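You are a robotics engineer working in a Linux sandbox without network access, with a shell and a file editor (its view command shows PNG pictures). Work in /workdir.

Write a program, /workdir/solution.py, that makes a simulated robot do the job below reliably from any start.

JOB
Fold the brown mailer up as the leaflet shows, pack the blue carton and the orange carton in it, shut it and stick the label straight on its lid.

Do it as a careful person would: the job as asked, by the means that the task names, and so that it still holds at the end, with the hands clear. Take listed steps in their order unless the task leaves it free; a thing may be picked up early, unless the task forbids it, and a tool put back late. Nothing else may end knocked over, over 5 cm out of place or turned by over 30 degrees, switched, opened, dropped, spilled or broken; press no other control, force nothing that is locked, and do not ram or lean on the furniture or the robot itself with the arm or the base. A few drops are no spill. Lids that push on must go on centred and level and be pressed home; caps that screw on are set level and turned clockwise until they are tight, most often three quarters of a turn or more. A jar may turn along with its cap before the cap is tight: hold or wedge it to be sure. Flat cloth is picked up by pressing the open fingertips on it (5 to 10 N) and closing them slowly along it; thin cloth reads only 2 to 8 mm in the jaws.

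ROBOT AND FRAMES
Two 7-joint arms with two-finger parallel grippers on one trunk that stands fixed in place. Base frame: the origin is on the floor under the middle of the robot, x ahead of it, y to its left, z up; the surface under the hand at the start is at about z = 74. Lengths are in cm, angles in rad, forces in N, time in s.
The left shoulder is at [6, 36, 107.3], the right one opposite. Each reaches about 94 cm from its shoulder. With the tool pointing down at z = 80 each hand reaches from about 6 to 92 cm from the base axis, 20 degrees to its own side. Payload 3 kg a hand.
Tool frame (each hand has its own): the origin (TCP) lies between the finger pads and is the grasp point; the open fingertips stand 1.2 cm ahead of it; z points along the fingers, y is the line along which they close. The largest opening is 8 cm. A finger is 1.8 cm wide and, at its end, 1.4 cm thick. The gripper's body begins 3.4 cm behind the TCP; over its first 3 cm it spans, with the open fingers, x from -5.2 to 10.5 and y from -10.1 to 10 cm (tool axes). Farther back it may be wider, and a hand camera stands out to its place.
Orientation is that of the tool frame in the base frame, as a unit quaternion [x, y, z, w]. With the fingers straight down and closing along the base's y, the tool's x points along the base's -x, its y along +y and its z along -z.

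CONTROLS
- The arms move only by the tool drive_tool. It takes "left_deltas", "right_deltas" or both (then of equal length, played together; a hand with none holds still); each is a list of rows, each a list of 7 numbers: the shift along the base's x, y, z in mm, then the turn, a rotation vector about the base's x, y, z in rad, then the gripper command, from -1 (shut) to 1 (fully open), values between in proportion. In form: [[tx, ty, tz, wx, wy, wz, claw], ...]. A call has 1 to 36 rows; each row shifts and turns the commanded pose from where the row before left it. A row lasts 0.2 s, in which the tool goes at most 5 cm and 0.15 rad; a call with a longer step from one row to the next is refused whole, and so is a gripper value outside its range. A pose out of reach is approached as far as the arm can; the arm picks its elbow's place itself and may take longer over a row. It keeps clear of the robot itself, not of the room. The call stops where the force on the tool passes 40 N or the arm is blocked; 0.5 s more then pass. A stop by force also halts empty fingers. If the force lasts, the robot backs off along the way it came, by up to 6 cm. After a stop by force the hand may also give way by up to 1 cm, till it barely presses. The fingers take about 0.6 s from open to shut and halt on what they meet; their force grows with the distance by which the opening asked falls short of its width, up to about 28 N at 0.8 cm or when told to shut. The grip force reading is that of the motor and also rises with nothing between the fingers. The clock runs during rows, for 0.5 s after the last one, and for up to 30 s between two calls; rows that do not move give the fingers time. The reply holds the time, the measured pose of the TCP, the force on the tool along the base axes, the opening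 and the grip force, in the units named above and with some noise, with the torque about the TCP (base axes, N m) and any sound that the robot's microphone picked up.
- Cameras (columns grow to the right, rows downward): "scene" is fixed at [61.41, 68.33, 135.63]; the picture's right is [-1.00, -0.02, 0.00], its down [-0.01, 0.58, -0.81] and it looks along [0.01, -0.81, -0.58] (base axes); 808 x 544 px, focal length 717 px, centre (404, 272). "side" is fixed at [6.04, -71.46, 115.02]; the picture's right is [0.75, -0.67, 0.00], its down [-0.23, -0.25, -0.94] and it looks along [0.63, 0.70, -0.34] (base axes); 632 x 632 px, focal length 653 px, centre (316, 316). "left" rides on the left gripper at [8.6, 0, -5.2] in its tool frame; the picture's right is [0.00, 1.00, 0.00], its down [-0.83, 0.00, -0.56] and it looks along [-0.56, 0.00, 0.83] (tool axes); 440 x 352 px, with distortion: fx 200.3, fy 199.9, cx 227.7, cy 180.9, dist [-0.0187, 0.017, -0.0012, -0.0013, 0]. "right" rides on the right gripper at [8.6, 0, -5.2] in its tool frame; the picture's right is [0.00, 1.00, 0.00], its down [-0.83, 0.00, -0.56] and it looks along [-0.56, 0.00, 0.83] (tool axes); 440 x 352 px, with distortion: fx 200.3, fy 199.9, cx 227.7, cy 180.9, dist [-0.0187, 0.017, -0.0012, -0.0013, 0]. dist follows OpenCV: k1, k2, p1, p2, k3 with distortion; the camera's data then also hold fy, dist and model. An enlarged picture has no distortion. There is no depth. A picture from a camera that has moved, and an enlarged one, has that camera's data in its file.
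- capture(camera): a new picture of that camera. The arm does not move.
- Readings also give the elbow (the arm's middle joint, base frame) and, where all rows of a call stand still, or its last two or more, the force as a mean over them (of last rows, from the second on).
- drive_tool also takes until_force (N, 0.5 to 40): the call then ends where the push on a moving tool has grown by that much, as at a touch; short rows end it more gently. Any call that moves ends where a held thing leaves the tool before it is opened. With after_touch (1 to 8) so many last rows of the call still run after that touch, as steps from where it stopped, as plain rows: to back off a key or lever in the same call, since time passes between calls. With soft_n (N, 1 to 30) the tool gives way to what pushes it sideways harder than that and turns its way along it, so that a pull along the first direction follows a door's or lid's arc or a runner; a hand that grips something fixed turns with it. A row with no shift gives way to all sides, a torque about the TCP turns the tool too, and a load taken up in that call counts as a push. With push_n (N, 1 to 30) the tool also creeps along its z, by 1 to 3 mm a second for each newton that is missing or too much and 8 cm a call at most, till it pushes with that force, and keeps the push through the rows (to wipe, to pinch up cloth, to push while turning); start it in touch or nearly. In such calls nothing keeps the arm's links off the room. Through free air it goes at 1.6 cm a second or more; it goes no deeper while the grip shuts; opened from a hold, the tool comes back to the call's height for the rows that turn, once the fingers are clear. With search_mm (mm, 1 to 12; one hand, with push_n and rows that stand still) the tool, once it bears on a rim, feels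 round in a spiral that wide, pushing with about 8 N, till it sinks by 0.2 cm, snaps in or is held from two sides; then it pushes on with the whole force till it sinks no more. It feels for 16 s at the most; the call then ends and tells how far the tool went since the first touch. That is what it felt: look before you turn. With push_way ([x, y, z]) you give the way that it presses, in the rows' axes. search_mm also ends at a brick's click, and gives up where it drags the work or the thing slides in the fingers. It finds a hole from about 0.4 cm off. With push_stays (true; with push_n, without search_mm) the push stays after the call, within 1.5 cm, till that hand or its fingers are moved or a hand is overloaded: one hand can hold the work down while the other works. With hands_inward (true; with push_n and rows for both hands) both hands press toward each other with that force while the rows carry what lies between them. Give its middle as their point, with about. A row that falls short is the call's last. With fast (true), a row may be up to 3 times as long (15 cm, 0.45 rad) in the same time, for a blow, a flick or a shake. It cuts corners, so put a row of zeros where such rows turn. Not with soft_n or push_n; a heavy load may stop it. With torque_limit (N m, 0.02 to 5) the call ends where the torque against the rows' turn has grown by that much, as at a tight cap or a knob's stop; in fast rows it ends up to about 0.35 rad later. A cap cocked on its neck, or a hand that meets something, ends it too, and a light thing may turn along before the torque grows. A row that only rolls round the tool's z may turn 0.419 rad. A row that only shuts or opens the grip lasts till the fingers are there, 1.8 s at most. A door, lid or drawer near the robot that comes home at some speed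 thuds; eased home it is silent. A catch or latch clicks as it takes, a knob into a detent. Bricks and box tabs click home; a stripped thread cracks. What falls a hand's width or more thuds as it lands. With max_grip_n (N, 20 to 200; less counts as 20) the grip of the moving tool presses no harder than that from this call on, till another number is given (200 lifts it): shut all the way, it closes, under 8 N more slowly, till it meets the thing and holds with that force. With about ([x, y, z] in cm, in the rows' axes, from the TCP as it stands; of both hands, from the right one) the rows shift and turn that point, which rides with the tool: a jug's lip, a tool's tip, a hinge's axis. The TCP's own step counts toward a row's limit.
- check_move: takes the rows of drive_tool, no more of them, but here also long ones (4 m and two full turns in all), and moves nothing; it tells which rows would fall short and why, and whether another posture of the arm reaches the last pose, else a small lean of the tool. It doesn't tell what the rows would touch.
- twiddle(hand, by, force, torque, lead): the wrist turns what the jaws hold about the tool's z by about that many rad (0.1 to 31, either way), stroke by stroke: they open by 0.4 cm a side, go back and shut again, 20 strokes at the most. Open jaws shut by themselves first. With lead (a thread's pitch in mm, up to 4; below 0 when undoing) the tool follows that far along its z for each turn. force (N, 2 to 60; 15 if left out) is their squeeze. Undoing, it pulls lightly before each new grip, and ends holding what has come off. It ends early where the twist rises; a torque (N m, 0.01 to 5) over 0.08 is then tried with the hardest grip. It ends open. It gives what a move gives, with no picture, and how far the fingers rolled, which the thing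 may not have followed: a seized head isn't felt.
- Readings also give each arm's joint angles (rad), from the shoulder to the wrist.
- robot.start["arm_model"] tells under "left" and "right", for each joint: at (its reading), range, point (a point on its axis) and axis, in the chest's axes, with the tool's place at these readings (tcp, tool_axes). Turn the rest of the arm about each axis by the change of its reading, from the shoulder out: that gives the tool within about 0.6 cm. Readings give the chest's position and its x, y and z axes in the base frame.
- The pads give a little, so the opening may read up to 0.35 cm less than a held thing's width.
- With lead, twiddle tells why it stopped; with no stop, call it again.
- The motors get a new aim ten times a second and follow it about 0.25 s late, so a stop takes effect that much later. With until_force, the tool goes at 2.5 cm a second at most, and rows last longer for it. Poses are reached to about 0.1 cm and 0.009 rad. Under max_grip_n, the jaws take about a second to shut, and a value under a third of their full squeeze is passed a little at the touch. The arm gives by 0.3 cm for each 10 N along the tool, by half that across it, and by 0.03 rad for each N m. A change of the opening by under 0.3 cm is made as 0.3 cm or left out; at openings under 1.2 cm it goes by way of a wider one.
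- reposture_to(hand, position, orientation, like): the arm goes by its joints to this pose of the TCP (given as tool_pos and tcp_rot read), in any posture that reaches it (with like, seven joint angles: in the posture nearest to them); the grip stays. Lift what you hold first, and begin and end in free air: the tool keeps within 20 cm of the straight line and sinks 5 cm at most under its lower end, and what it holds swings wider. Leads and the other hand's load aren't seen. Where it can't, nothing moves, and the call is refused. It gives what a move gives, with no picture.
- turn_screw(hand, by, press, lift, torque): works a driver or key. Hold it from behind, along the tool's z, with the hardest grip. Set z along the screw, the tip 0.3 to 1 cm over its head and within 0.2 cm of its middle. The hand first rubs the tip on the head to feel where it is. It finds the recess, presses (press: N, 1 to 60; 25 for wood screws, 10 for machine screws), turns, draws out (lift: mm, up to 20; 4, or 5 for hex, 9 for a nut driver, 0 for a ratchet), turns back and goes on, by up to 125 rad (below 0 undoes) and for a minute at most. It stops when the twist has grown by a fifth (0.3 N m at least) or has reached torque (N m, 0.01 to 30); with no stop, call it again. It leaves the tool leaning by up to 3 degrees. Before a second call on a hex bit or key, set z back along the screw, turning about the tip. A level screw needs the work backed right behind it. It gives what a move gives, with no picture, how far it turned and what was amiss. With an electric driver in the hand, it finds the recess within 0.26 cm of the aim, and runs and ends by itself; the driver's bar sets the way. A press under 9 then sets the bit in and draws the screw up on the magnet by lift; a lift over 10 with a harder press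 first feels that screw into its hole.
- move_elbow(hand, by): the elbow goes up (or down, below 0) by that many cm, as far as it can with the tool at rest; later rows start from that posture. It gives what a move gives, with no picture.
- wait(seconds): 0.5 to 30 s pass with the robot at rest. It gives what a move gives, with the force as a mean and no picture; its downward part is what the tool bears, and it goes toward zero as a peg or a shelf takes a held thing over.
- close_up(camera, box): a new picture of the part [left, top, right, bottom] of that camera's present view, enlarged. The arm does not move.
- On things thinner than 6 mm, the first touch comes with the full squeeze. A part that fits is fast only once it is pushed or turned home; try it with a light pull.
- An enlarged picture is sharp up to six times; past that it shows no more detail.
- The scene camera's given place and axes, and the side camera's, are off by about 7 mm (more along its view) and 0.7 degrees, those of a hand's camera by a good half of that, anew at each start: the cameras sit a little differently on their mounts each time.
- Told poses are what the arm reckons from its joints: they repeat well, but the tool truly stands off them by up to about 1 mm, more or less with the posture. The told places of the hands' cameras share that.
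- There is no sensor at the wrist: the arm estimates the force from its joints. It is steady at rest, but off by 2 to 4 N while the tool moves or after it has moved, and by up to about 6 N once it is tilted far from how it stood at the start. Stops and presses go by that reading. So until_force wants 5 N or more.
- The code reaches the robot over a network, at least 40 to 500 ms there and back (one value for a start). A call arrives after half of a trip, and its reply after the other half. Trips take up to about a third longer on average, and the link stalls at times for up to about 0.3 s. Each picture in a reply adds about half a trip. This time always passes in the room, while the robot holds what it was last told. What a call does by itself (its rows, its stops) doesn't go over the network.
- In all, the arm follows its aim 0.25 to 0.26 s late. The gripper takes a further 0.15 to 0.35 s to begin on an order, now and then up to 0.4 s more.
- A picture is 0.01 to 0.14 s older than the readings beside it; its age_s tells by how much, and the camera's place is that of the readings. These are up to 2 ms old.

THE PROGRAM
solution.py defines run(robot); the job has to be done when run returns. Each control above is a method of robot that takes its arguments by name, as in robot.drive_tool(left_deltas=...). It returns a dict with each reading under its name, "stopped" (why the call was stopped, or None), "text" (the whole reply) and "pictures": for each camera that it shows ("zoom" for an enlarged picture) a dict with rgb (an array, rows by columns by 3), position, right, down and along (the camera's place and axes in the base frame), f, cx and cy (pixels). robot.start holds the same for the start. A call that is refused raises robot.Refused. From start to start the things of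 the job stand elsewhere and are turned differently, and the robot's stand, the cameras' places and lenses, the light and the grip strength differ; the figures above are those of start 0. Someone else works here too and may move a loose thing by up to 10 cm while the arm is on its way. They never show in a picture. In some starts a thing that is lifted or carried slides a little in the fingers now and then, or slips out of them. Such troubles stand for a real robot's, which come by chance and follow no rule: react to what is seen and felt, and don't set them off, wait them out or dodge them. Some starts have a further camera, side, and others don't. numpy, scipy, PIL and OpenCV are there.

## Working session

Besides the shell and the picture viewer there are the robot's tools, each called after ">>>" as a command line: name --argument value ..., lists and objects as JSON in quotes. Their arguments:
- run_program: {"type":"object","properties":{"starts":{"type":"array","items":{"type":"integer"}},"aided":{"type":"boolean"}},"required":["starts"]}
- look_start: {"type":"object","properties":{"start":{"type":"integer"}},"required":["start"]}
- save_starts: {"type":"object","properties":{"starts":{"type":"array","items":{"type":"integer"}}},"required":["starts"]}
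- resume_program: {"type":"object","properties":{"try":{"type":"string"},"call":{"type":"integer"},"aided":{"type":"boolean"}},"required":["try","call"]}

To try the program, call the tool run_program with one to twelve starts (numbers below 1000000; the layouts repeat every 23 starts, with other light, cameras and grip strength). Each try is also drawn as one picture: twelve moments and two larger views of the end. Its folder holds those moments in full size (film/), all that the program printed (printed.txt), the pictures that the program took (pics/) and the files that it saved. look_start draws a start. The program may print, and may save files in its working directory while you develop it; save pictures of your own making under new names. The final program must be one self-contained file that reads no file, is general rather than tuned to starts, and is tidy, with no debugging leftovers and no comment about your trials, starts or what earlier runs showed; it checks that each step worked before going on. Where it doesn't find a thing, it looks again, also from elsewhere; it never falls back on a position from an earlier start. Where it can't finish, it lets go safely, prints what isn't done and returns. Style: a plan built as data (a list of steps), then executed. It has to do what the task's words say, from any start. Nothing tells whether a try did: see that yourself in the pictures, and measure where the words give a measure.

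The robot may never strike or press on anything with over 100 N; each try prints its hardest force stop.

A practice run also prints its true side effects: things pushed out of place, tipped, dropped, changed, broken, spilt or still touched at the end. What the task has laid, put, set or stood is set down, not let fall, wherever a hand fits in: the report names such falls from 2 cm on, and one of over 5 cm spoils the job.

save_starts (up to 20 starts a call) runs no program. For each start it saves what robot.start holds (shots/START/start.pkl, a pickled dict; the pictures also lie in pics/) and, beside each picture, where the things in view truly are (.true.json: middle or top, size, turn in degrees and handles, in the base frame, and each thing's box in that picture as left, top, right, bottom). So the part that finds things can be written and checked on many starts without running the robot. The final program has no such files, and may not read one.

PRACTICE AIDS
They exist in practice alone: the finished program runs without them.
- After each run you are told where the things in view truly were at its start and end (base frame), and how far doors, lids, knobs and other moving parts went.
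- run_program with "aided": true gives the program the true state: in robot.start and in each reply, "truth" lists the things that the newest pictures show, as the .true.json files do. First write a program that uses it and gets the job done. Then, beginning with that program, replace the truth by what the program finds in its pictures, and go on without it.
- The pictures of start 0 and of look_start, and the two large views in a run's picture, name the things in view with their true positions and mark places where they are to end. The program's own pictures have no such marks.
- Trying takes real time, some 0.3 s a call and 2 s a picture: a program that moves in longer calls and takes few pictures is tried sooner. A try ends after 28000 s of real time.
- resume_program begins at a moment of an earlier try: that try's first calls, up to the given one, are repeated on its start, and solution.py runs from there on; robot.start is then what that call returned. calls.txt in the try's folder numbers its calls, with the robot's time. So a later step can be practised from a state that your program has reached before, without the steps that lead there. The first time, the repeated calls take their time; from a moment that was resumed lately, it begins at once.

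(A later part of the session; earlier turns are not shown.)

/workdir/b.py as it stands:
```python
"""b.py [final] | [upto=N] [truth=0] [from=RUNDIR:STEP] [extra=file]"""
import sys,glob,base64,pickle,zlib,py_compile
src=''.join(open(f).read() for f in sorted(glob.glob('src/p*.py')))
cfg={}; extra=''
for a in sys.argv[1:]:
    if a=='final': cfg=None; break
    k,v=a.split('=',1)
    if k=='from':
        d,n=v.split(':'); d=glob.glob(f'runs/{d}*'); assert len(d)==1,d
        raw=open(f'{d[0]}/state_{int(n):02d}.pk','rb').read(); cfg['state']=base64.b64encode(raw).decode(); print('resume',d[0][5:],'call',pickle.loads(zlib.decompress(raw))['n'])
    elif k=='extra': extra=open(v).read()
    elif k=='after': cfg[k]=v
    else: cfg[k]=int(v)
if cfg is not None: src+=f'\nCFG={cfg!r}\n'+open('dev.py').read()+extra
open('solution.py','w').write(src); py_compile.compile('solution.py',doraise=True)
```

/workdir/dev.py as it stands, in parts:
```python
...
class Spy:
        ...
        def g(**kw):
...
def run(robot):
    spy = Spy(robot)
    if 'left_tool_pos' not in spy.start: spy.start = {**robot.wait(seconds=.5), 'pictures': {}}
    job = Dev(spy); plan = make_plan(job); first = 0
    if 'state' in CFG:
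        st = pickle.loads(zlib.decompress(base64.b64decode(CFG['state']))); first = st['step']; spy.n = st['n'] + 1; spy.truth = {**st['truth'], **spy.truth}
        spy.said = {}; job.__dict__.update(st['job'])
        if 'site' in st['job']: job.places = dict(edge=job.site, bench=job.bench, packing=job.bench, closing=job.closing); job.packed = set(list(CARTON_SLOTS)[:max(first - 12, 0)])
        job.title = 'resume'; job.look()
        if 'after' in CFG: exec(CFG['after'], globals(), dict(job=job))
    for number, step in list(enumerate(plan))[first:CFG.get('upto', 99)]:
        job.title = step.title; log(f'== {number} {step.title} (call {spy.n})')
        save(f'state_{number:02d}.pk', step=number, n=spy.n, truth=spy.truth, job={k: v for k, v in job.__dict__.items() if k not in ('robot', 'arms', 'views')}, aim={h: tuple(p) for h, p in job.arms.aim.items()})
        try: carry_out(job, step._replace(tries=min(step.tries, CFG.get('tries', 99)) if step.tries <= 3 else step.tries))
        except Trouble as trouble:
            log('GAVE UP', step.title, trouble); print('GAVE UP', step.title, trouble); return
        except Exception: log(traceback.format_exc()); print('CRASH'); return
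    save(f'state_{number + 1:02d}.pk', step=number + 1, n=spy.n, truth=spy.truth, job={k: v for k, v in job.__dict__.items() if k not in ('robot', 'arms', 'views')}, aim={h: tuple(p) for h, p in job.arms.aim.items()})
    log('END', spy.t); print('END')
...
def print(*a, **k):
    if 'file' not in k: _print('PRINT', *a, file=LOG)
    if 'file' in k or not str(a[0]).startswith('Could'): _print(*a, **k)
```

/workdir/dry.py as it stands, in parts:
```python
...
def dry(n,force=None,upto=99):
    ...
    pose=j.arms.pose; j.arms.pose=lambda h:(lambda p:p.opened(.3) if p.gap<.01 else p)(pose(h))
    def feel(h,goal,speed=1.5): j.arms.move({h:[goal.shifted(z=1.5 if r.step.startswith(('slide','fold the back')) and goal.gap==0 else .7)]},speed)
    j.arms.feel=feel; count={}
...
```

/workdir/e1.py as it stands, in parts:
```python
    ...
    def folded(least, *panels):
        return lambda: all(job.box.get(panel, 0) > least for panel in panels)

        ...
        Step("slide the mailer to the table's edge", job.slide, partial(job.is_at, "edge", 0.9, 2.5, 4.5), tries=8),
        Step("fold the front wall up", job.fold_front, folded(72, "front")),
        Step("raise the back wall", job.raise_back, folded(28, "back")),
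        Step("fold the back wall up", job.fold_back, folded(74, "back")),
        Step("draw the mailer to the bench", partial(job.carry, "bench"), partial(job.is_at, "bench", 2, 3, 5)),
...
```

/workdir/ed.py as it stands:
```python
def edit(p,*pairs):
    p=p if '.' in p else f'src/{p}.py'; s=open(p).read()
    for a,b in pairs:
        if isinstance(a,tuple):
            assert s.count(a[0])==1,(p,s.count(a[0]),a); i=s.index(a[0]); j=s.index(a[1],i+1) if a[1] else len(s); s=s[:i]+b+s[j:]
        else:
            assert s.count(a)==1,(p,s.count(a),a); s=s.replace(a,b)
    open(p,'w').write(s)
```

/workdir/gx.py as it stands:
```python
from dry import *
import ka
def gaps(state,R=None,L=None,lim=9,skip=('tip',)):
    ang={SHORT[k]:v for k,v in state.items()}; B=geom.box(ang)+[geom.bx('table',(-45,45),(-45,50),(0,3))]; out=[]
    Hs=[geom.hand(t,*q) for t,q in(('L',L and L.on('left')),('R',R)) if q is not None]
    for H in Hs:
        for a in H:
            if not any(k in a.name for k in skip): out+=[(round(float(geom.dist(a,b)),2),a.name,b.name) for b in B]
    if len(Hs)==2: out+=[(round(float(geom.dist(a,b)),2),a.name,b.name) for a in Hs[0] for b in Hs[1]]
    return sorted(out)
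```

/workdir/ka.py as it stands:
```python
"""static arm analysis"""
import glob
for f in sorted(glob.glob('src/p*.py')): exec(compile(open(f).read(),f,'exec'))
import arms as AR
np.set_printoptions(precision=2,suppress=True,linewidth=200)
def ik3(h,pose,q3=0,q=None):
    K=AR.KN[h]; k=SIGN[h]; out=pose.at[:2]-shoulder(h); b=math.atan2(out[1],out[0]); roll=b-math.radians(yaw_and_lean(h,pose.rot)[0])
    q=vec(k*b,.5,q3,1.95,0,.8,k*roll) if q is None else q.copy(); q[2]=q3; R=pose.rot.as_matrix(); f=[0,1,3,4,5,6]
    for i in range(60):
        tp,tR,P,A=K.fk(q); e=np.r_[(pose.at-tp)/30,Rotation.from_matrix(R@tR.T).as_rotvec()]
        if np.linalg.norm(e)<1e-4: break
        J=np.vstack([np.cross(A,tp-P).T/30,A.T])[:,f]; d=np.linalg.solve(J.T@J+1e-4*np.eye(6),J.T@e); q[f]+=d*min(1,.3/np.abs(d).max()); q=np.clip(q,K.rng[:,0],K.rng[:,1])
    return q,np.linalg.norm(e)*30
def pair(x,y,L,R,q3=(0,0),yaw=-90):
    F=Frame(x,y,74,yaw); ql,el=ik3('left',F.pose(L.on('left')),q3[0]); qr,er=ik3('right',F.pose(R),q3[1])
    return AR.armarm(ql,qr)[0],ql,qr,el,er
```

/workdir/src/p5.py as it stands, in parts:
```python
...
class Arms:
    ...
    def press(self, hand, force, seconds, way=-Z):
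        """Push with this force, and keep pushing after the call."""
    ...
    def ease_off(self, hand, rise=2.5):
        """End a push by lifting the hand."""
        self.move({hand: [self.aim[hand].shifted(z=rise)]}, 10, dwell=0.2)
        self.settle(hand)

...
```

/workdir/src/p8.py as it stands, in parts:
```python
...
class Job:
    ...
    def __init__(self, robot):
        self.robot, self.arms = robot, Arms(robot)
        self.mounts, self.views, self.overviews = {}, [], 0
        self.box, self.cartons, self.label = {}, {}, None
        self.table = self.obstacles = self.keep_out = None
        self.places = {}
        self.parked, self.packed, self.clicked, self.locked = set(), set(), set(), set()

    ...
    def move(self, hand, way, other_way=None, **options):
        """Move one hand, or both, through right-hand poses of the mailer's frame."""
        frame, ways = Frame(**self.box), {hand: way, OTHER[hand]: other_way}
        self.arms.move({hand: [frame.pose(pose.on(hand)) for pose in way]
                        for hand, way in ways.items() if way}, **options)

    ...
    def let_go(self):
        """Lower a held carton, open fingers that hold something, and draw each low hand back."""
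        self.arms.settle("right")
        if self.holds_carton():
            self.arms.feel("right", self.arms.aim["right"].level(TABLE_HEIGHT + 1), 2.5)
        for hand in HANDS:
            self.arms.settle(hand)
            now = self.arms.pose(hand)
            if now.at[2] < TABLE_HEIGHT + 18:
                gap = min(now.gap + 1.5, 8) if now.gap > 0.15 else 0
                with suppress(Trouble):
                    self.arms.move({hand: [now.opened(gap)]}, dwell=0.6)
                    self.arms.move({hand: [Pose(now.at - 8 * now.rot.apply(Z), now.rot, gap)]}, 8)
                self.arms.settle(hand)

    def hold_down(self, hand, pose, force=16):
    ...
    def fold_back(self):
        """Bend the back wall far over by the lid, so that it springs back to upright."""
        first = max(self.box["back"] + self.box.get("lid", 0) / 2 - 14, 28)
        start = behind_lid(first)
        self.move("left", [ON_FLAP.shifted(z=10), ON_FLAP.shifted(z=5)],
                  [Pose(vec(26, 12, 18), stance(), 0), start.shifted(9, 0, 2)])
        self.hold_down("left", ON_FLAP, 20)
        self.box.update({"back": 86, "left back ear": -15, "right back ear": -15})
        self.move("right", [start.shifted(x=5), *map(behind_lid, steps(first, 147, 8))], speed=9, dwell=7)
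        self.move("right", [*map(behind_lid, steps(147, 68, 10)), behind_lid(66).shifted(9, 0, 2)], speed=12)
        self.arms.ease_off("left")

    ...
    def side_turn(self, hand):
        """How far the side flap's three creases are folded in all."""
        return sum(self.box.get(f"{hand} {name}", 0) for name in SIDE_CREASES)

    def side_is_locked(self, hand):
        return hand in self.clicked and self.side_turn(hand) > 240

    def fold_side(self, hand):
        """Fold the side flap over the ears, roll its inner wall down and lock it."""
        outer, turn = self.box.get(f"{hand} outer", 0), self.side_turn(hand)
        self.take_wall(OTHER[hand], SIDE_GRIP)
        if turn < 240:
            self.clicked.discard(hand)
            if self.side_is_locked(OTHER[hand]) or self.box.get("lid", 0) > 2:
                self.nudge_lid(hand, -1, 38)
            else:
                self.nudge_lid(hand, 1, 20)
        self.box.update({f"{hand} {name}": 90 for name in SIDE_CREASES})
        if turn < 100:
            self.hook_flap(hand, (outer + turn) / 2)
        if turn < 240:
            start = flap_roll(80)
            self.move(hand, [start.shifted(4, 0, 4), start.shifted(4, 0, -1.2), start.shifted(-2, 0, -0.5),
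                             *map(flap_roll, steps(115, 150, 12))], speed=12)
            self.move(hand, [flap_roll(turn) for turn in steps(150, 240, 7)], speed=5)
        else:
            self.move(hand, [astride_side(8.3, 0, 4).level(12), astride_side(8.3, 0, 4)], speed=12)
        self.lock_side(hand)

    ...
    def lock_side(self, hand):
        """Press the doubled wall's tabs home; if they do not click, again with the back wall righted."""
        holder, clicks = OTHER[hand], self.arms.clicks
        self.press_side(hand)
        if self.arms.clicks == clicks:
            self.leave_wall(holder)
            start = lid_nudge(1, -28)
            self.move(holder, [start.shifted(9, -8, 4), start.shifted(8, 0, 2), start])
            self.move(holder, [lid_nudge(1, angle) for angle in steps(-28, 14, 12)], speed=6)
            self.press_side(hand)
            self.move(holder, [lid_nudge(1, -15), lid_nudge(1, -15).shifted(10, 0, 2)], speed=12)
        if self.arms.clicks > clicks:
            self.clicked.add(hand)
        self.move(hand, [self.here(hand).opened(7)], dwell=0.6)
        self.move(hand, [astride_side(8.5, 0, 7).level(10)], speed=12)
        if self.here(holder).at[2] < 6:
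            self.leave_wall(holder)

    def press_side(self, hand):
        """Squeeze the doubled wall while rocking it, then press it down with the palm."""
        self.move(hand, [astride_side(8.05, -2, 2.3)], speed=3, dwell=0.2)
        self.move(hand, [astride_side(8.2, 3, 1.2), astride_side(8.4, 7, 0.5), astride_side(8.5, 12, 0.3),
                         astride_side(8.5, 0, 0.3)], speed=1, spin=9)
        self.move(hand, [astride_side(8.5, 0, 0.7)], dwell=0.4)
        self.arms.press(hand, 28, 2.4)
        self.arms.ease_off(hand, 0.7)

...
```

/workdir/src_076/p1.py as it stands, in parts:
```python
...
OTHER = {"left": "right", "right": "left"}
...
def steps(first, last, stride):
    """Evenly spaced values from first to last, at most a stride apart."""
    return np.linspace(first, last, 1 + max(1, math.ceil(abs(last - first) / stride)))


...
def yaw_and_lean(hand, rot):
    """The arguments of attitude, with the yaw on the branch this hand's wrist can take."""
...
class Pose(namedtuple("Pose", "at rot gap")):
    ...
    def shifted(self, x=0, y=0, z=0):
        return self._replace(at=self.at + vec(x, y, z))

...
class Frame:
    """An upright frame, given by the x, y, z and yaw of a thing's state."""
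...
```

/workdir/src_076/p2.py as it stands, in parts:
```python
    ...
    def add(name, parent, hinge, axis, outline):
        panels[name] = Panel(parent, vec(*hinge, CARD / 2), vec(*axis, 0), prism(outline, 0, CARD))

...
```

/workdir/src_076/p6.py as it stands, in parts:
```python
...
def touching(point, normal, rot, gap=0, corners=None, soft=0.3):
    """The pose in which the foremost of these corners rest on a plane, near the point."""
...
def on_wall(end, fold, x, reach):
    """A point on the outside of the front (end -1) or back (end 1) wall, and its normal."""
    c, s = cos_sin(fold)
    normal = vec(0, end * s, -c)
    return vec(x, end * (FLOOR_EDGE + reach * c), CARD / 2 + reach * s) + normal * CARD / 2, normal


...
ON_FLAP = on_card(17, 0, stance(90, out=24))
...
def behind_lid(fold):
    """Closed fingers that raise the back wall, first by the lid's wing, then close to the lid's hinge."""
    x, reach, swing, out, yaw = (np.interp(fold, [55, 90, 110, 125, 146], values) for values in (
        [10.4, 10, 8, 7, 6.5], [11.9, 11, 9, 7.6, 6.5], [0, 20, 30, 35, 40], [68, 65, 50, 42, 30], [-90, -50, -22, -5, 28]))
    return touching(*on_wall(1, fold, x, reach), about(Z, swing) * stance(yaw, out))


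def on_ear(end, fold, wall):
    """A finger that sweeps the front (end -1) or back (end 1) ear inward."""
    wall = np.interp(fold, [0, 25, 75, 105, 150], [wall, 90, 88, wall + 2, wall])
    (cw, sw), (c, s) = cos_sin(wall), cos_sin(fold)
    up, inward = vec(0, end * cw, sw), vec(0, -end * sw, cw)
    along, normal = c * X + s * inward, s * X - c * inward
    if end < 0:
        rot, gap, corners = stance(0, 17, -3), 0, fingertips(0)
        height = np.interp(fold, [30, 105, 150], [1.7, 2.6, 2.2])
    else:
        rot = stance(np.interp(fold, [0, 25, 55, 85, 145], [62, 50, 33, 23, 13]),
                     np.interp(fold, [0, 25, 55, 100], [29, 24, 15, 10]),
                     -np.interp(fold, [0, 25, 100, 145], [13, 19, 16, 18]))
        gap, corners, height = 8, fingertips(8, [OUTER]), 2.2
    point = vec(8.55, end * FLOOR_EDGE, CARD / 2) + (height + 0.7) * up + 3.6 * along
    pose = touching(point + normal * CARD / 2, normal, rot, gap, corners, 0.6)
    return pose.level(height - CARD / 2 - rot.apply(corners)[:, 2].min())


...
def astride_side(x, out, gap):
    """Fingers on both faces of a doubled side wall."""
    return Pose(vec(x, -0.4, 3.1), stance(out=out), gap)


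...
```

```bash
cd /workdir && cat > t50.py <<'E'
from gx import *
def st(b,l,e): return {'front':86,'back':b,'lid':l,'left back ear':e,'right back ear':e,'right wing':8,'left front ear':-15,'right front ear':-15}
p=behind_lid(147); print(p.at,gaps(st(143,8,-14),p,ON_FLAP,skip=('tip',))[:5])
for x,reach in ((6.5,4.4),(5.5,4.4),(4.5,4.4)):
  for b,l,e in ((143,0,-14),(152,0,-42)):
    q=touching(*on_wall(1,b,x,reach),p.rot); print(x,b,q.at,[g for g in gaps(st(b,l,e),q,ON_FLAP) if g[1][0]=='R' or g[2][0]=='R'][:5])
print(yaw_and_lean('right',p.rot), p.rot.apply(Z), on_wall(1,148,0,4)[1])
E
python3 t50.py
```

```text
[6.36 1.08 5.04] [(1.13, 'Rshin+', 'l'), (1.13, 'Rshin-', 'l'), (1.14, 'Rshin+', 'rlw'), (1.14, 'Rshin-', 'rlw'), (1.26, 'Rshin-', 'bw')]
6.5 143 [6.4  3.22 4.09] [(1.31, 'Rshin+', 'l'), (1.33, 'Rshin+', 'bw'), (1.33, 'Rshin-', 'bw'), (1.42, 'Rshin+', 'rlw'), (1.58, 'Rshin+', 'rbe')]
6.5 152 [6.3  2.36 3.61] [(1.29, 'Rshin+', 'l'), (1.3, 'Rbody', 'rbe'), (1.32, 'Rshin-', 'rbe'), (1.33, 'Rshin-', 'bw'), (1.42, 'Rshin+', 'rlw')]
5.5 143 [5.4  3.22 4.09] [(1.33, 'Rshin+', 'bw'), (1.33, 'Rshin+', 'l'), (1.33, 'Rshin-', 'bw'), (1.78, 'Rshin+', 'rlw'), (2.14, 'Rshin+', 'rbe')]
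5.5 152 [5.3  2.36 3.61] [(1.31, 'Rshin+', 'l'), (1.34, 'Rshin-', 'bw'), (1.47, 'Rshin+', 'bw'), (1.84, 'Rshin+', 'rlw'), (1.87, 'Rbody', 'rbe')]
4.5 143 [4.4  3.22 4.09] [(1.32, 'Rshin+', 'bw'), (1.32, 'Rshin-', 'bw'), (1.33, 'Rshin+', 'l'), (2.35, 'Rbody', 'l'), (2.38, 'Rshin-', 'l')]
4.5 152 [4.3  2.36 3.61] [(1.32, 'Rshin+', 'l'), (1.34, 'Rshin-', 'bw'), (1.47, 'Rshin+', 'bw'), (1.93, 'Rbody', 'table'), (1.99, 'Rshin-', 'l')]
[158.    22.98  19.28] [-0.38 -0.32 -0.87] [0.   0.53 0.85]
```

```bash
cd /workdir && cat > e2.py <<'E'
from ed import edit
edit('p6',('''def on_ear(end''','''ON_BACK_WALL = touching(*on_wall(1, 143, 5.5, 4.4), behind_lid(146).rot)


def on_ear(end'''))
edit('p8',
 ('self.parked, self.packed, self.clicked, self.locked = set(), set(), set(), set()','self.parked, self.packed, self.locked = set(), set(), set()'),
 ('        self.places = {}\n','        self.places, self.clicks_before = {}, {}\n'),
 ('"""Bend the back wall far over by the lid, so that it springs back to upright."""','"""Bend the back wall over by the lid and press it down, so that it springs back to upright."""'),
 ('''*map(behind_lid, steps(first, 147, 8))], speed=9, dwell=7)
        self.move("right", [*map(behind_lid, steps(147, 68, 10)),''','''*map(behind_lid, steps(first, 145, 8)), ON_BACK_WALL], speed=9)
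        self.arms.press("right", 24, 7, Frame(**self.box).turn.apply([0, -0.45, -0.89]))
        self.arms.ease_off("right", 1.5)
        self.move("right", [*map(behind_lid, steps(130, 68, 10)),'''),
 ('''    def side_is_locked(self, hand):
        return hand in self.clicked and self.side_turn(hand) > 240
''','''    def has_clicked(self, hand):
        return self.arms.clicks > self.clicks_before.get(hand, math.inf)

    def side_is_locked(self, hand):
        return self.has_clicked(hand) and self.side_turn(hand) > 240
'''),
 ('self.clicked.discard(hand)','self.clicks_before[hand] = self.arms.clicks'),
 ('holder, clicks = OTHER[hand], self.arms.clicks','holder = OTHER[hand]'),
 ('if self.arms.clicks == clicks:','if not self.has_clicked(hand):'),
 ('''        if self.arms.clicks > clicks:
            self.clicked.add(hand)
''',''),
 ('''        self.move(hand, [astride_side(8.2, 3, 1.2), astride_side(8.4, 7, 0.5), astride_side(8.5, 12, 0.3),
                         astride_side(8.5, 0, 0.3)], speed=1, spin=9)
        self.move(hand, [astride_side(8.5, 0, 0.7)], dwell=0.4)
''','''        with suppress(Trouble):
            self.move(hand, [astride_side(8.2, 3, 1.2), astride_side(8.4, 7, 0.5), astride_side(8.5, 12, 0.3),
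                             astride_side(8.5, 0, 0.3)], speed=1, spin=9)
        self.move(hand, [astride_side(8.5, 0, 0.7)], speed=3, spin=20, dwell=0.4)
'''))
edit('p9',('folded(72, "front")','folded(78, "front")'),('folded(74, "back")','folded(78, "back")'))
edit('dev.py',("job.packed = set(list","job.clicks_before = {h: -1 for h in job.clicked}; job.packed = set(list"),
 ("        spy.said = {}; job.__dict__.update(st['job'])\n","        spy.said = {}; job.__dict__.update(st['job']); job.clicks_before = dict.fromkeys(getattr(job, 'clicked', job.clicks_before), -1)\n"))
E
python3 e2.py && python3 b.py scene=0 && python3 dry.py 3 | head -5 | cut -c1-160; for r in 186 188 190; do python3 lg.py 077_start$r s | grep -v "^LOOK" | cut -c1-170 | tail -n +4; done
```

```text
   TROUBLE slide the mailer to the table's edge a finger has landed on the mailer
3 site 51,8 bench 58 t=30 {'moveb': 1, 'slidem': 1} blocked 0
  site {'x': 50.95, 'y': -8, 'z': 74.0, 'yaw': -90} bench 58.5
== 1 move the blue carton aside (call 16)
== 2 move the orange carton aside (call 30)
== 3 slide the mailer to the table's edge (call 44)
== 4 fold the front wall up (call 56)
== 5 raise the back wall (call 70)
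== 6 fold the back wall up (call 88)
== 7 draw the mailer to the bench (call 100)
== 8 fold the right ears in (call 112)
== 9 fold the left ears in (call 129)
== 10 fold and lock the left side (call 147)
166 press_side:1539<lock_side:1518 L[-5,7,28]w0.9 bw=88 Lt=87 Li=93 HEARD click, click
== 11 fold and lock the right side (call 174)
191 press_side:1536<lock_side:1518 R[-1,0,4]w0.9 Lbe=90 Rfe=90 Rbe=90 Ro=90 Rt=81 Ri=99 M=(58.8,-8.1,0.2,-90) HEARD click, click
== 12 pack the blue carton (call 201)
== 13 pack the orange carton (call 219)
== 14 fold the left wing (call 236)
== 15 fold the right wing (call 250)
== 16 draw the mailer to the middle (call 264)
== 17 kink the tuck flap (call 275)
== 18 fold the tuck flap (call 286)
== 19 shut the lid (call 294)
== 20 stick the label on (call 304)
END 713.5
PRINT END
  site {'x': 45.95, 'y': -8, 'z': 74.0, 'yaw': -90} bench 57
== 2 move the orange carton aside (call 16)
== 3 slide the mailer to the table's edge (call 30)
== 4 fold the front wall up (call 56)
63 fold_front:1393 L[-1,0,-3] fw=21 bw=2 Ro=1 M=(46.2,-8.0,0.4,-94,t2) STOP 40N row6 r
== 5 raise the back wall (call 88)
== 6 fold the back wall up (call 106)
== 7 draw the mailer to the bench (call 118)
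== 8 fold the right ears in (call 130)
== 9 fold the left ears in (call 147)
== 10 fold and lock the left side (call 165)
184 press_side:1539<lock_side:1518 L[-5,6,26]w0.9 bw=88 Lt=88 Li=92 HEARD click, click
== 11 fold and lock the right side (call 192)
209 press_side:1536<lock_side:1518 R[-1,2,6]w0.9 Lbe=90 Lo=90 Rfe=90 Rbe=90 Ro=90 Rt=82 Ri=98 HEARD click, click
== 12 pack the blue carton (call 219)
== 13 pack the orange carton (call 237)
== 14 fold the left wing (call 254)
== 15 fold the right wing (call 268)
== 16 draw the mailer to the middle (call 282)
== 17 kink the tuck flap (call 293)
== 18 fold the tuck flap (call 304)
== 19 shut the lid (call 312)
== 20 stick the label on (call 322)
END 758.1
PRINT END
  site {'x': 55.95, 'y': -8, 'z': 74.0, 'yaw': -90} bench 58.5
== 1 move the blue carton aside (call 16)
== 2 move the orange carton aside (call 30)
== 3 slide the mailer to the table's edge (call 44)
== 4 fold the front wall up (call 56)
== 5 raise the back wall (call 70)
== 6 fold the back wall up (call 88)
== 7 draw the mailer to the bench (call 101)
== 8 fold the right ears in (call 112)
== 9 fold the left ears in (call 129)
== 10 fold and lock the left side (call 147)
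166 press_side:1539<lock_side:1518 L[-7,3,28]w0.9 bw=88 Lt=82 Li=99 M=(59.5,-8.1,0.2,-88,t1) HEARD click, click
== 11 fold and lock the right side (call 174)
191 press_side:1536<lock_side:1518 R[2,-1,6]w0.9 Rt=81 Ri=99 M=(59.6,-8.0,0.2,-88) HEARD click, click
== 12 pack the blue carton (call 201)
== 13 pack the orange carton (call 219)
== 14 fold the left wing (call 236)
== 15 fold the right wing (call 250)
== 16 draw the mailer to the middle (call 265)
== 17 kink the tuck flap (call 276)
== 18 fold the tuck flap (call 287)
== 19 shut the lid (call 295)
== 20 stick the label on (call 305)
END 681.8
PRINT END
```

```bash
cd /workdir && python3 - <<'E'
from ed import edit
edit('dry.py',("goal.shifted(z=1.5 if","goal.shifted(z=.8 if"))
E
python3 dry.py 3 | head -3 | cut -c1-160; python3 b.py scene=0
```

```text
3 site 51,8 bench 58 t=641 {'moveb': 1, 'slidem': 2} blocked 0
     ('fold the front wall up', 324, 'r', 'reach') (np.float64(0.6), 'q7')
     ('fold the front wall up', 326, 'r', 'reach') (np.float64(0.0), 'q7')
```

>>> run_program --starts '[197,198,199,200,203,205,206,207,214,216,217,218]' --aided true

```text
start 197: the program ran to its end; ended at 909 s after 440 calls; force stops 4, the hardest at 40 N; side effects: none; picture: runs/078_start197/film.png
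truly, at the start (base frame, cm): brown mailer middle [66.5, -10.1, 74.1], turned 118.0 degrees; blue carton middle [54.3, -37.9, 75.1], turned -154.0 degrees; brown mailer inside top [66.2, -10.3, 74.3], turned 118.0 degrees; orange carton middle [70.1, -41.9, 75.1], turned 57.0 degrees; label middle [71.5, 21.4, 81.5], turned -89.0 degrees; label feeder middle [76.0, 21.5, 77.7], turned -89.0 degrees; brown mailer right front ear middle [68.3, 3.2, 74.1], turned to -0.0 degrees (shut 90.0, open 0.0); brown mailer right inner wall middle [58.2, 5.2, 74.1], turned to 0.0 degrees (shut 90.0, open 0.0); brown mailer right wall top middle [59.6, 2.7, 74.1], turned to 0.0 degrees (shut 90.0, open 0.0); brown mailer right outer wall middle [61.0, 0.0, 74.1], turned to -0.0 degrees (shut 90.0, open 0.0); brown mailer front wall middle [73.6, -6.3, 74.1], turned to 0.0 degrees (shut 90.0, open 0.0); brown mailer left lid wing middle [57.0, -26.2, 74.1], turned to 0.0 degrees (shut 90.0, open 0.0); brown mailer right back ear middle [54.4, -4.3, 74.1], turned to 0.0 degrees (shut 90.0, open 0.0); brown mailer left back ear middle [64.7, -23.4, 74.1], turned to 0.0 degrees (shut 90.0, open 0.0); brown mailer tuck flap middle [45.9, -21.3, 74.1], turned to -0.0 degrees (shut 90.0, open 0.0); brown mailer lid middle [52.5, -17.7, 74.1], turned to -0.0 degrees (shut 90.0, open 0.0)
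truly, at the end (base frame, cm): label middle [49.0, -6.1, 77.6], turned -97.0 degrees; label feeder middle [75.9, 21.6, 77.7], turned -89.0 degrees; brown mailer left wall top middle [55.9, 3.4, 79.5], turned to 88.4 degrees (shut 90.0, open 0.0); brown mailer right wall top middle [55.3, -13.6, 79.5], turned to 89.5 degrees (shut 90.0, open 0.0); brown mailer left outer wall middle [55.9, 3.8, 76.8], turned to 89.5 degrees (shut 90.0, open 0.0); brown mailer right outer wall middle [55.3, -13.9, 76.8], turned to 89.5 degrees (shut 90.0, open 0.0); brown mailer left lid wing middle [55.9, 2.7, 77.3], turned to 88.8 degrees (shut 90.0, open 0.0); brown mailer left inner wall middle [55.9, 3.1, 76.9], turned to 90.9 degrees (shut 90.0, open 0.0); brown mailer right lid wing middle [55.4, -12.8, 77.3], turned to 88.8 degrees (shut 90.0, open 0.0); brown mailer right inner wall middle [55.3, -13.2, 76.9], turned to 89.7 degrees (shut 90.0, open 0.0); brown mailer lid middle [55.7, -5.1, 79.2], turned to 91.5 degrees (shut 90.0, open 0.0); brown mailer back wall middle [61.0, -5.3, 76.8], turned to 91.0 degrees (shut 90.0, open 0.0); brown mailer tuck flap middle [50.5, -4.9, 76.7], turned to 88.0 degrees (shut 90.0, open 0.0); brown mailer front wall middle [50.2, -4.9, 76.8], turned to 89.3 degrees (shut 90.0, open 0.0); leaflet middle [102.4, -22.6, 87.3], turned -94.0 degrees; brake ring middle [80.5, -65.7, 74.5], turned -90.0 degrees
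truly, parts that move: brown mailer right front ear turns from 90 (shut) to 0 (open) degrees: -0 at the start, -27.9 to 158 on the way, 89.5 at the end; brown mailer right inner wall turns from 90 (shut) to 0 (open) degrees: 0 at the start, -0.4 to 99.1 on the way, 89.7 at the end; brown mailer right wall top turns from 90 (shut) to 0 (open) degrees: 0 at the start, -0.5 to 99.2 on the way, 89.5 at the end; brown mailer right outer wall turns from 90 (shut) to 0 (open) degrees: -0 at the start, -3.4 to 90.5 on the way, 89.5 at the end; brown mailer front wall turns from 90 (shut) to 0 (open) degrees: 0 at the start, -0.7 to 146.9 on the way, 89.3 at the end; brown mailer left lid wing turns from 90 (shut) to 0 (open) degrees: 0 at the start, -1.2 to 154.4 on the way, 88.8 at the end; brown mailer right back ear turns from 90 (shut) to 0 (open) degrees: 0 at the start, -66.8 to 161.6 on the way, 89.5 at the end; brown mailer left back ear turns from 90 (shut) to 0 (open) degrees: 0 at the start, -66.8 to 152.7 on the way, 89.5 at the end
GAVE UP stick the label on every try has failed

start 198: the program ran to its end; ended at 999 s after 420 calls; force stops 1, the hardest at 40 N; side effects: none; picture: runs/078_start198/film.png
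truly, at the start (base frame, cm): brown mailer middle [66.9, 2.6, 74.1], turned 152.0 degrees; blue carton middle [72.2, -27.0, 75.1], turned -17.0 degrees; brown mailer inside top [66.7, 2.2, 74.3], turned 152.0 degrees; orange carton middle [56.8, -29.2, 75.1], turned -69.0 degrees; label middle [68.5, 27.0, 81.5], turned -58.0 degrees; label feeder middle [72.3, 29.5, 77.7], turned -58.0 degrees; brown mailer tuck flap middle [55.8, -18.1, 74.1], turned to -0.0 degrees (shut 90.0, open 0.0); brown mailer lid middle [59.4, -11.5, 74.1], turned to -0.0 degrees (shut 90.0, open 0.0); brown mailer right lid wing middle [50.8, -7.1, 74.1], turned to 0.0 degrees (shut 90.0, open 0.0); brown mailer right front ear middle [61.0, 14.7, 74.1], turned to -0.0 degrees (shut 90.0, open 0.0); brown mailer left lid wing middle [67.8, -16.1, 74.1], turned to 0.0 degrees (shut 90.0, open 0.0); brown mailer back wall middle [63.1, -4.5, 74.1], turned to -0.0 degrees (shut 90.0, open 0.0); brown mailer front wall middle [70.6, 9.7, 74.1], turned to 0.0 degrees (shut 90.0, open 0.0); brown mailer right inner wall middle [51.5, 10.8, 74.1], turned to 0.0 degrees (shut 90.0, open 0.0); brown mailer right wall top middle [54.1, 9.4, 74.1], turned to 0.0 degrees (shut 90.0, open 0.0); brown mailer right outer wall middle [56.7, 8.0, 74.1], turned to -0.0 degrees (shut 90.0, open 0.0)
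truly, at the end (base frame, cm): brown mailer middle [56.6, -5.1, 74.1], turned -91.0 degrees; blue carton middle [57.0, -1.1, 75.4], turned -92.0 degrees; orange carton middle [56.8, -7.7, 75.4], turned -89.0 degrees; label middle [56.5, -8.2, 79.4], turned -91.0 degrees; label feeder middle [72.3, 29.5, 77.7], turned -57.0 degrees; brown mailer left wall top middle [56.6, 3.4, 79.5], turned to 89.7 degrees (shut 90.0, open 0.0); brown mailer right wall top middle [56.5, -13.6, 79.5], turned to 90.0 degrees (shut 90.0, open 0.0); brown mailer left back ear middle [59.7, 3.4, 76.6], turned to 89.5 degrees (shut 90.0, open 0.0); brown mailer left outer wall middle [56.7, 3.7, 76.8], turned to 89.5 degrees (shut 90.0, open 0.0); brown mailer left lid wing middle [56.7, 2.6, 77.3], turned to 88.8 degrees (shut 90.0, open 0.0); brown mailer right outer wall middle [56.5, -14.0, 76.8], turned to 89.5 degrees (shut 90.0, open 0.0); brown mailer left inner wall middle [56.6, 3.0, 76.9], turned to 89.6 degrees (shut 90.0, open 0.0); brown mailer right lid wing middle [56.5, -12.8, 77.3], turned to 88.8 degrees (shut 90.0, open 0.0); brown mailer right inner wall middle [56.5, -13.2, 76.9], turned to 89.3 degrees (shut 90.0, open 0.0); brown mailer left front ear middle [53.6, 3.4, 76.7], turned to 89.5 degrees (shut 90.0, open 0.0); brown mailer right front ear middle [53.4, -13.6, 76.7], turned to 89.5 degrees (shut 90.0, open 0.0)
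truly, parts that move: brown mailer tuck flap turns from 90 (shut) to 0 (open) degrees: -0 at the start, -0 to 102.5 on the way, 88 at the end; brown mailer lid turns from 90 (shut) to 0 (open) degrees: -0 at the start, -20.7 to 91.5 on the way, 91.5 at the end; brown mailer right lid wing turns from 90 (shut) to 0 (open) degrees: 0 at the start, -24.5 to 151.3 on the way, 88.8 at the end; brown mailer right front ear turns from 90 (shut) to 0 (open) degrees: -0 at the start, -28.1 to 153.5 on the way, 89.5 at the end; brown mailer left lid wing turns from 90 (shut) to 0 (open) degrees: 0 at the start, -0.1 to 152.9 on the way, 88.8 at the end; brown mailer back wall turns from 90 (shut) to 0 (open) degrees: -0 at the start, -0 to 158.3 on the way, 91 at the end; brown mailer front wall turns from 90 (shut) to 0 (open) degrees: 0 at the start, -0.1 to 146.8 on the way, 89.4 at the end; brown mailer right inner wall turns from 90 (shut) to 0 (open) degrees: 0 at the start, -0.5 to 99.7 on the way, 89.3 at the end
END

start 199: the program ran to its end; ended at 376 s after 190 calls; force stops 3, the hardest at 40 N; side effects: none; picture: runs/078_start199/film.png
truly, at the start (base frame, cm): brown mailer middle [61.4, 11.5, 74.1], turned -163.0 degrees; blue carton middle [48.6, -24.5, 75.1], turned 69.0 degrees; brown mailer inside top [61.5, 11.1, 74.3], turned -163.0 degrees; orange carton middle [60.5, -28.7, 75.1], turned 91.0 degrees; label middle [51.9, 32.8, 81.5], turned -68.0 degrees; label feeder middle [56.1, 34.5, 77.7], turned -68.0 degrees; brown mailer front wall middle [59.0, 19.1, 74.1], turned to 0.0 degrees (shut 90.0, open 0.0); brown mailer right front ear middle [48.7, 15.8, 74.1], turned to -0.0 degrees (shut 90.0, open 0.0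); brown mailer left front ear middle [69.4, 22.3, 74.1], turned to -0.0 degrees (shut 90.0, open 0.0); brown mailer right outer wall middle [50.5, 8.0, 74.1], turned to -0.0 degrees (shut 90.0, open 0.0); brown mailer right lid wing middle [57.0, -6.7, 74.1], turned to 0.0 degrees (shut 90.0, open 0.0); brown mailer left outer wall middle [72.4, 14.9, 74.1], turned to -0.0 degrees (shut 90.0, open 0.0); brown mailer right wall top middle [47.6, 7.1, 74.1], turned to 0.0 degrees (shut 90.0, open 0.0); brown mailer left wall top middle [75.3, 15.8, 74.1], turned to 0.0 degrees (shut 90.0, open 0.0); brown mailer tuck flap middle [68.4, -10.9, 74.1], turned to -0.0 degrees (shut 90.0, open 0.0); brown mailer right inner wall middle [44.8, 6.3, 74.1], turned to 0.0 degrees (shut 90.0, open 0.0)
truly, at the end (base frame, cm): brown mailer middle [56.3, -3.4, 74.2], turned -91.0 degrees; blue carton middle [48.7, -28.9, 75.1], turned 90.0 degrees; brown mailer inside top [56.7, -3.4, 74.4], turned -91.0 degrees; orange carton middle [64.6, -36.1, 75.1], turned 90.0 degrees; label middle [51.9, 32.8, 81.5], turned -68.0 degrees; brown mailer left lid wing middle [64.8, 6.2, 84.4], turned to 0.5 degrees (shut 90.0, open 0.0); brown mailer right lid wing middle [65.0, -13.0, 84.4], turned to -14.7 degrees (shut 90.0, open 0.0); brown mailer left inner wall middle [56.6, 14.1, 74.2], turned to 0.2 degrees (shut 90.0, open 0.0); brown mailer left back ear middle [63.5, 7.2, 76.4], turned to -23.2 degrees (shut 90.0, open 0.0); brown mailer right inner wall middle [56.0, -20.8, 74.3], turned to -0.3 degrees (shut 90.0, open 0.0); brown mailer right back ear middle [63.4, -14.0, 76.4], turned to -30.6 degrees (shut 90.0, open 0.0); brown mailer left wall top middle [56.6, 11.1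, 74.2], turned to 0.3 degrees (shut 90.0, open 0.0); label feeder middle [56.1, 34.5, 77.7], turned -68.0 degrees; brown mailer right wall top middle [56.1, -17.8, 74.3], turned to -0.3 degrees (shut 90.0, open 0.0); brown mailer tuck flap middle [66.8, -3.4, 91.6], turned to -0.0 degrees (shut 90.0, open 0.0); brown mailer left outer wall middle [56.5, 8.1, 74.2], turned to -0.2 degrees (shut 90.0, open 0.0)
truly, parts that move: brown mailer front wall turns from 90 (shut) to 0 (open) degrees: 0 at the start, 0 to 146.9 on the way, 79.4 at the end; brown mailer right front ear turns from 90 (shut) to 0 (open) degrees: -0 at the start, -28 to 153.2 on the way, 89.2 at the end; brown mailer left front ear turns from 90 (shut) to 0 (open) degrees: -0 at the start, -28 to 0.1 on the way, -12.7 at the end; brown mailer right outer wall turns from 90 (shut) to 0 (open) degrees: -0 at the start, -3 to 0.5 on the way, 0.1 at the end; brown mailer right lid wing turns from 90 (shut) to 0 (open) degrees: 0 at the start, -14.7 to 24.2 on the way, -14.7 at the end; brown mailer left outer wall turns from 90 (shut) to 0 (open) degrees: -0 at the start, -0.5 to 3.7 on the way, -0.2 at the end; brown mailer right wall top turns from 90 (shut) to 0 (open) degrees: 0 at the start, -0.6 to 0 on the way, -0.3 at the end; brown mailer left wall top turns from 90 (shut) to 0 (open) degrees: 0 at the start, -0.5 to 2.8 on the way, 0.3 at the end
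GAVE UP fold the right ears in every try has failed

start 200: the program ran to its end; ended at 391 s after 188 calls; force stops 3, the hardest at 45 N; side effects: none; picture: runs/078_start200/film.png
truly, at the start (base frame, cm): brown mailer middle [60.3, -10.8, 74.1], turned 34.0 degrees; blue carton middle [71.2, -26.8, 75.1], turned -76.0 degrees; brown mailer inside top [60.1, -10.5, 74.3], turned 34.0 degrees; orange carton middle [52.9, -33.4, 75.1], turned -158.0 degrees; label middle [50.4, 23.8, 81.5], turned -70.0 degrees; brown mailer right lid wing middle [59.3, 7.8, 74.1], turned to 0.0 degrees (shut 90.0, open 0.0); label feeder middle [54.7, 25.4, 77.7], turned -70.0 degrees; brown mailer right back ear middle [64.8, 1.8, 74.1], turned to 0.0 degrees (shut 90.0, open 0.0); brown mailer lid middle [51.4, 2.4, 74.1], turned to -0.0 degrees (shut 90.0, open 0.0); brown mailer tuck flap middle [47.2, 8.6, 74.1], turned to -0.0 degrees (shut 90.0, open 0.0); brown mailer left front ear middle [55.8, -23.5, 74.1], turned to -0.0 degrees (shut 90.0, open 0.0); brown mailer left inner wall middle [45.9, -20.6, 74.1], turned to 0.0 degrees (shut 90.0, open 0.0); brown mailer left wall top middle [48.3, -19.0, 74.1], turned to 0.0 degrees (shut 90.0, open 0.0); brown mailer back wall middle [55.8, -4.2, 74.1], turned to -0.0 degrees (shut 90.0, open 0.0); brown mailer left outer wall middle [50.8, -17.3, 74.1], turned to -0.0 degrees (shut 90.0, open 0.0); brown mailer right outer wall middle [69.8, -4.4, 74.1], turned to -0.0 degrees (shut 90.0, open 0.0)
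truly, at the end (base frame, cm): brown mailer middle [57.1, -13.0, 74.3], turned -89.0 degrees; blue carton middle [70.5, -40.0, 75.1], turned 0.0 degrees; brown mailer inside top [57.5, -13.0, 74.4], turned -89.0 degrees; orange carton middle [45.5, -41.0, 75.1], turned -90.0 degrees; label middle [50.4, 23.8, 81.5], turned -70.0 degrees; brown mailer left lid wing middle [65.2, -3.2, 84.5], turned to 0.4 degrees (shut 90.0, open 0.0); brown mailer right lid wing middle [65.6, -22.4, 84.5], turned to -1.0 degrees (shut 90.0, open 0.0); brown mailer left inner wall middle [56.8, 4.4, 74.2], turned to 0.4 degrees (shut 90.0, open 0.0); brown mailer left back ear middle [64.0, -2.3, 76.4], turned to -25.9 degrees (shut 90.0, open 0.0); brown mailer right inner wall middle [57.4, -30.4, 74.2], turned to -0.3 degrees (shut 90.0, open 0.0); brown mailer right back ear middle [64.5, -23.4, 76.4], turned to -31.0 degrees (shut 90.0, open 0.0); brown mailer left wall top middle [56.8, 1.5, 74.2], turned to 0.4 degrees (shut 90.0, open 0.0); brown mailer right wall top middle [57.4, -27.5, 74.3], turned to -0.5 degrees (shut 90.0, open 0.0); brown mailer tuck flap middle [67.4, -12.8, 91.6], turned to -0.0 degrees (shut 90.0, open 0.0); label feeder middle [54.7, 25.4, 77.7], turned -70.0 degrees; brown mailer left outer wall middle [56.9, -1.5, 74.2], turned to -0.6 degrees (shut 90.0, open 0.0)
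truly, parts that move: brown mailer right lid wing turns from 90 (shut) to 0 (open) degrees: 0 at the start, -1 to 25.4 on the way, -1 at the end; brown mailer right back ear turns from 90 (shut) to 0 (open) degrees: 0 at the start, -60.9 to 0.5 on the way, -31 at the end; brown mailer lid turns from 90 (shut) to 0 (open) degrees: -0 at the start, -5.1 to 7.7 on the way, -0.7 at the end; brown mailer tuck flap turns from 90 (shut) to 0 (open) degrees: -0 at the start, -0 to -0 on the way, -0 at the end; brown mailer left front ear turns from 90 (shut) to 0 (open) degrees: -0 at the start, -28 to 0.4 on the way, -12.6 at the end; brown mailer left inner wall turns from 90 (shut) to 0 (open) degrees: 0 at the start, 0 to 1.4 on the way, 0.4 at the end; brown mailer left wall top turns from 90 (shut) to 0 (open) degrees: 0 at the start, -0.6 to 1.7 on the way, 0.4 at the end; brown mailer back wall turns from 90 (shut) to 0 (open) degrees: -0 at the start, -0 to 157.9 on the way, 74.9 at the end
GAVE UP fold the right ears in every try has failed

start 203: the program ran to its end; ended at 254 s after 139 calls; force stops 1, the hardest at 40 N; side effects: none; picture: runs/078_start203/film.png
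truly, at the start (base frame, cm): brown mailer middle [58.0, -18.9, 74.1], turned -23.0 degrees; blue carton middle [52.2, -37.7, 75.1], turned 80.0 degrees; brown mailer inside top [58.2, -18.5, 74.3], turned -23.0 degrees; orange carton middle [76.6, -37.8, 75.1], turned 46.0 degrees; label middle [49.9, 9.8, 81.5], turned -65.0 degrees; brown mailer lid middle [64.2, -4.2, 74.1], turned to -0.0 degrees (shut 90.0, open 0.0); brown mailer left lid wing middle [55.4, -0.4, 74.1], turned to 0.0 degrees (shut 90.0, open 0.0); brown mailer tuck flap middle [67.1, 2.7, 74.1], turned to -0.0 degrees (shut 90.0, open 0.0); label feeder middle [54.0, 11.8, 77.7], turned -65.0 degrees; brown mailer back wall middle [61.2, -11.5, 74.1], turned to -0.0 degrees (shut 90.0, open 0.0); brown mailer left back ear middle [51.1, -7.4, 74.1], turned to 0.0 degrees (shut 90.0, open 0.0); brown mailer right lid wing middle [73.1, -7.8, 74.1], turned to 0.0 degrees (shut 90.0, open 0.0); brown mailer right back ear middle [71.1, -15.8, 74.1], turned to 0.0 degrees (shut 90.0, open 0.0); brown mailer left outer wall middle [47.4, -14.5, 74.1], turned to -0.0 degrees (shut 90.0, open 0.0); brown mailer left wall top middle [44.7, -13.3, 74.1], turned to 0.0 degrees (shut 90.0, open 0.0); brown mailer left inner wall middle [42.0, -12.2, 74.1], turned to 0.0 degrees (shut 90.0, open 0.0)
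truly, at the end (base frame, cm): brown mailer middle [45.5, -24.5, 74.1], turned -92.0 degrees; blue carton middle [71.6, -47.6, 75.1], turned 90.0 degrees; brown mailer inside top [45.9, -24.5, 74.3], turned -92.0 degrees; orange carton middle [82.0, -47.3, 75.1], turned 90.0 degrees; label middle [49.9, 9.8, 81.5], turned -65.0 degrees; brown mailer left lid wing middle [50.5, -15.0, 84.8], turned to 0.4 degrees (shut 90.0, open 0.0); brown mailer right lid wing middle [49.4, -34.2, 84.8], turned to 7.2 degrees (shut 90.0, open 0.0); label feeder middle [54.0, 11.8, 77.7], turned -65.0 degrees; brown mailer left back ear middle [52.4, -14.3, 76.7], turned to -32.8 degrees (shut 90.0, open 0.0); brown mailer right back ear middle [51.5, -35.2, 76.7], turned to -32.9 degrees (shut 90.0, open 0.0); brake ring middle [75.5, -60.7, 74.5], turned -90.0 degrees; brown mailer left inner wall middle [46.2, -7.1, 74.2], turned to 0.4 degrees (shut 90.0, open 0.0); brown mailer tuck flap middle [49.5, -24.6, 92.2], turned to 0.0 degrees (shut 90.0, open 0.0); brown mailer left wall top middle [46.1, -10.0, 74.2], turned to -0.5 degrees (shut 90.0, open 0.0); brown mailer right inner wall middle [44.7, -41.9, 74.2], turned to 0.0 degrees (shut 90.0, open 0.0); brown mailer right wall top middle [44.9, -38.9, 74.2], turned to 0.1 degrees (shut 90.0, open 0.0)
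truly, parts that move: brown mailer lid turns from 90 (shut) to 0 (open) degrees: -0 at the start, -1.6 to 7.2 on the way, 1.1 at the end; brown mailer left lid wing turns from 90 (shut) to 0 (open) degrees: 0 at the start, 0 to 0.4 on the way, 0.4 at the end; brown mailer tuck flap turns from 90 (shut) to 0 (open) degrees: -0 at the start, -0 to -0 on the way, 0 at the end; brown mailer back wall turns from 90 (shut) to 0 (open) degrees: -0 at the start, -0 to 157.3 on the way, 93.6 at the end; brown mailer left back ear turns from 90 (shut) to 0 (open) degrees: 0 at the start, -64.2 to 0.1 on the way, -32.8 at the end; brown mailer right lid wing turns from 90 (shut) to 0 (open) degrees: 0 at the start, 0 to 25.1 on the way, 7.2 at the end; brown mailer right back ear turns from 90 (shut) to 0 (open) degrees: 0 at the start, -64.2 to 0.2 on the way, -32.9 at the end; brown mailer left outer wall turns from 90 (shut) to 0 (open) degrees: -0 at the start, -0 to 3.7 on the way, 0.1 at the end
GAVE UP draw the mailer to the bench every try has failed

start 205: the program ran to its end; ended at 441 s after 216 calls; force stops 3, the hardest at 40 N; side effects: none; picture: runs/078_start205/film.png
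truly, at the start (base frame, cm): brown mailer middle [63.8, -27.7, 74.1], turned -18.0 degrees; blue carton middle [66.2, -44.7, 75.1], turned 90.0 degrees; brown mailer inside top [63.9, -27.3, 74.3], turned -18.0 degrees; orange carton middle [78.2, -45.1, 75.1], turned -164.0 degrees; label middle [71.6, 23.8, 81.5], turned -76.0 degrees; brown mailer left front ear middle [51.0, -31.8, 74.1], turned to -0.0 degrees (shut 90.0, open 0.0); brown mailer front wall middle [61.3, -35.3, 74.1], turned to 0.0 degrees (shut 90.0, open 0.0); brown mailer left outer wall middle [52.9, -24.1, 74.1], turned to -0.0 degrees (shut 90.0, open 0.0); brown mailer left wall top middle [50.0, -23.2, 74.1], turned to -0.0 degrees (shut 90.0, open 0.0); brown mailer left inner wall middle [47.2, -22.2, 74.1], turned to -0.0 degrees (shut 90.0, open 0.0); brown mailer tuck flap middle [71.1, -5.4, 74.1], turned to -0.0 degrees (shut 90.0, open 0.0); brown mailer right front ear middle [71.6, -38.6, 74.1], turned to -0.0 degrees (shut 90.0, open 0.0); brown mailer left lid wing middle [59.6, -9.4, 74.1], turned to 0.0 degrees (shut 90.0, open 0.0); brown mailer lid middle [68.7, -12.5, 74.1], turned to -0.0 degrees (shut 90.0, open 0.0); brown mailer left back ear middle [55.9, -16.8, 74.1], turned to 0.0 degrees (shut 90.0, open 0.0); label feeder middle [76.1, 24.8, 77.7], turned -76.0 degrees
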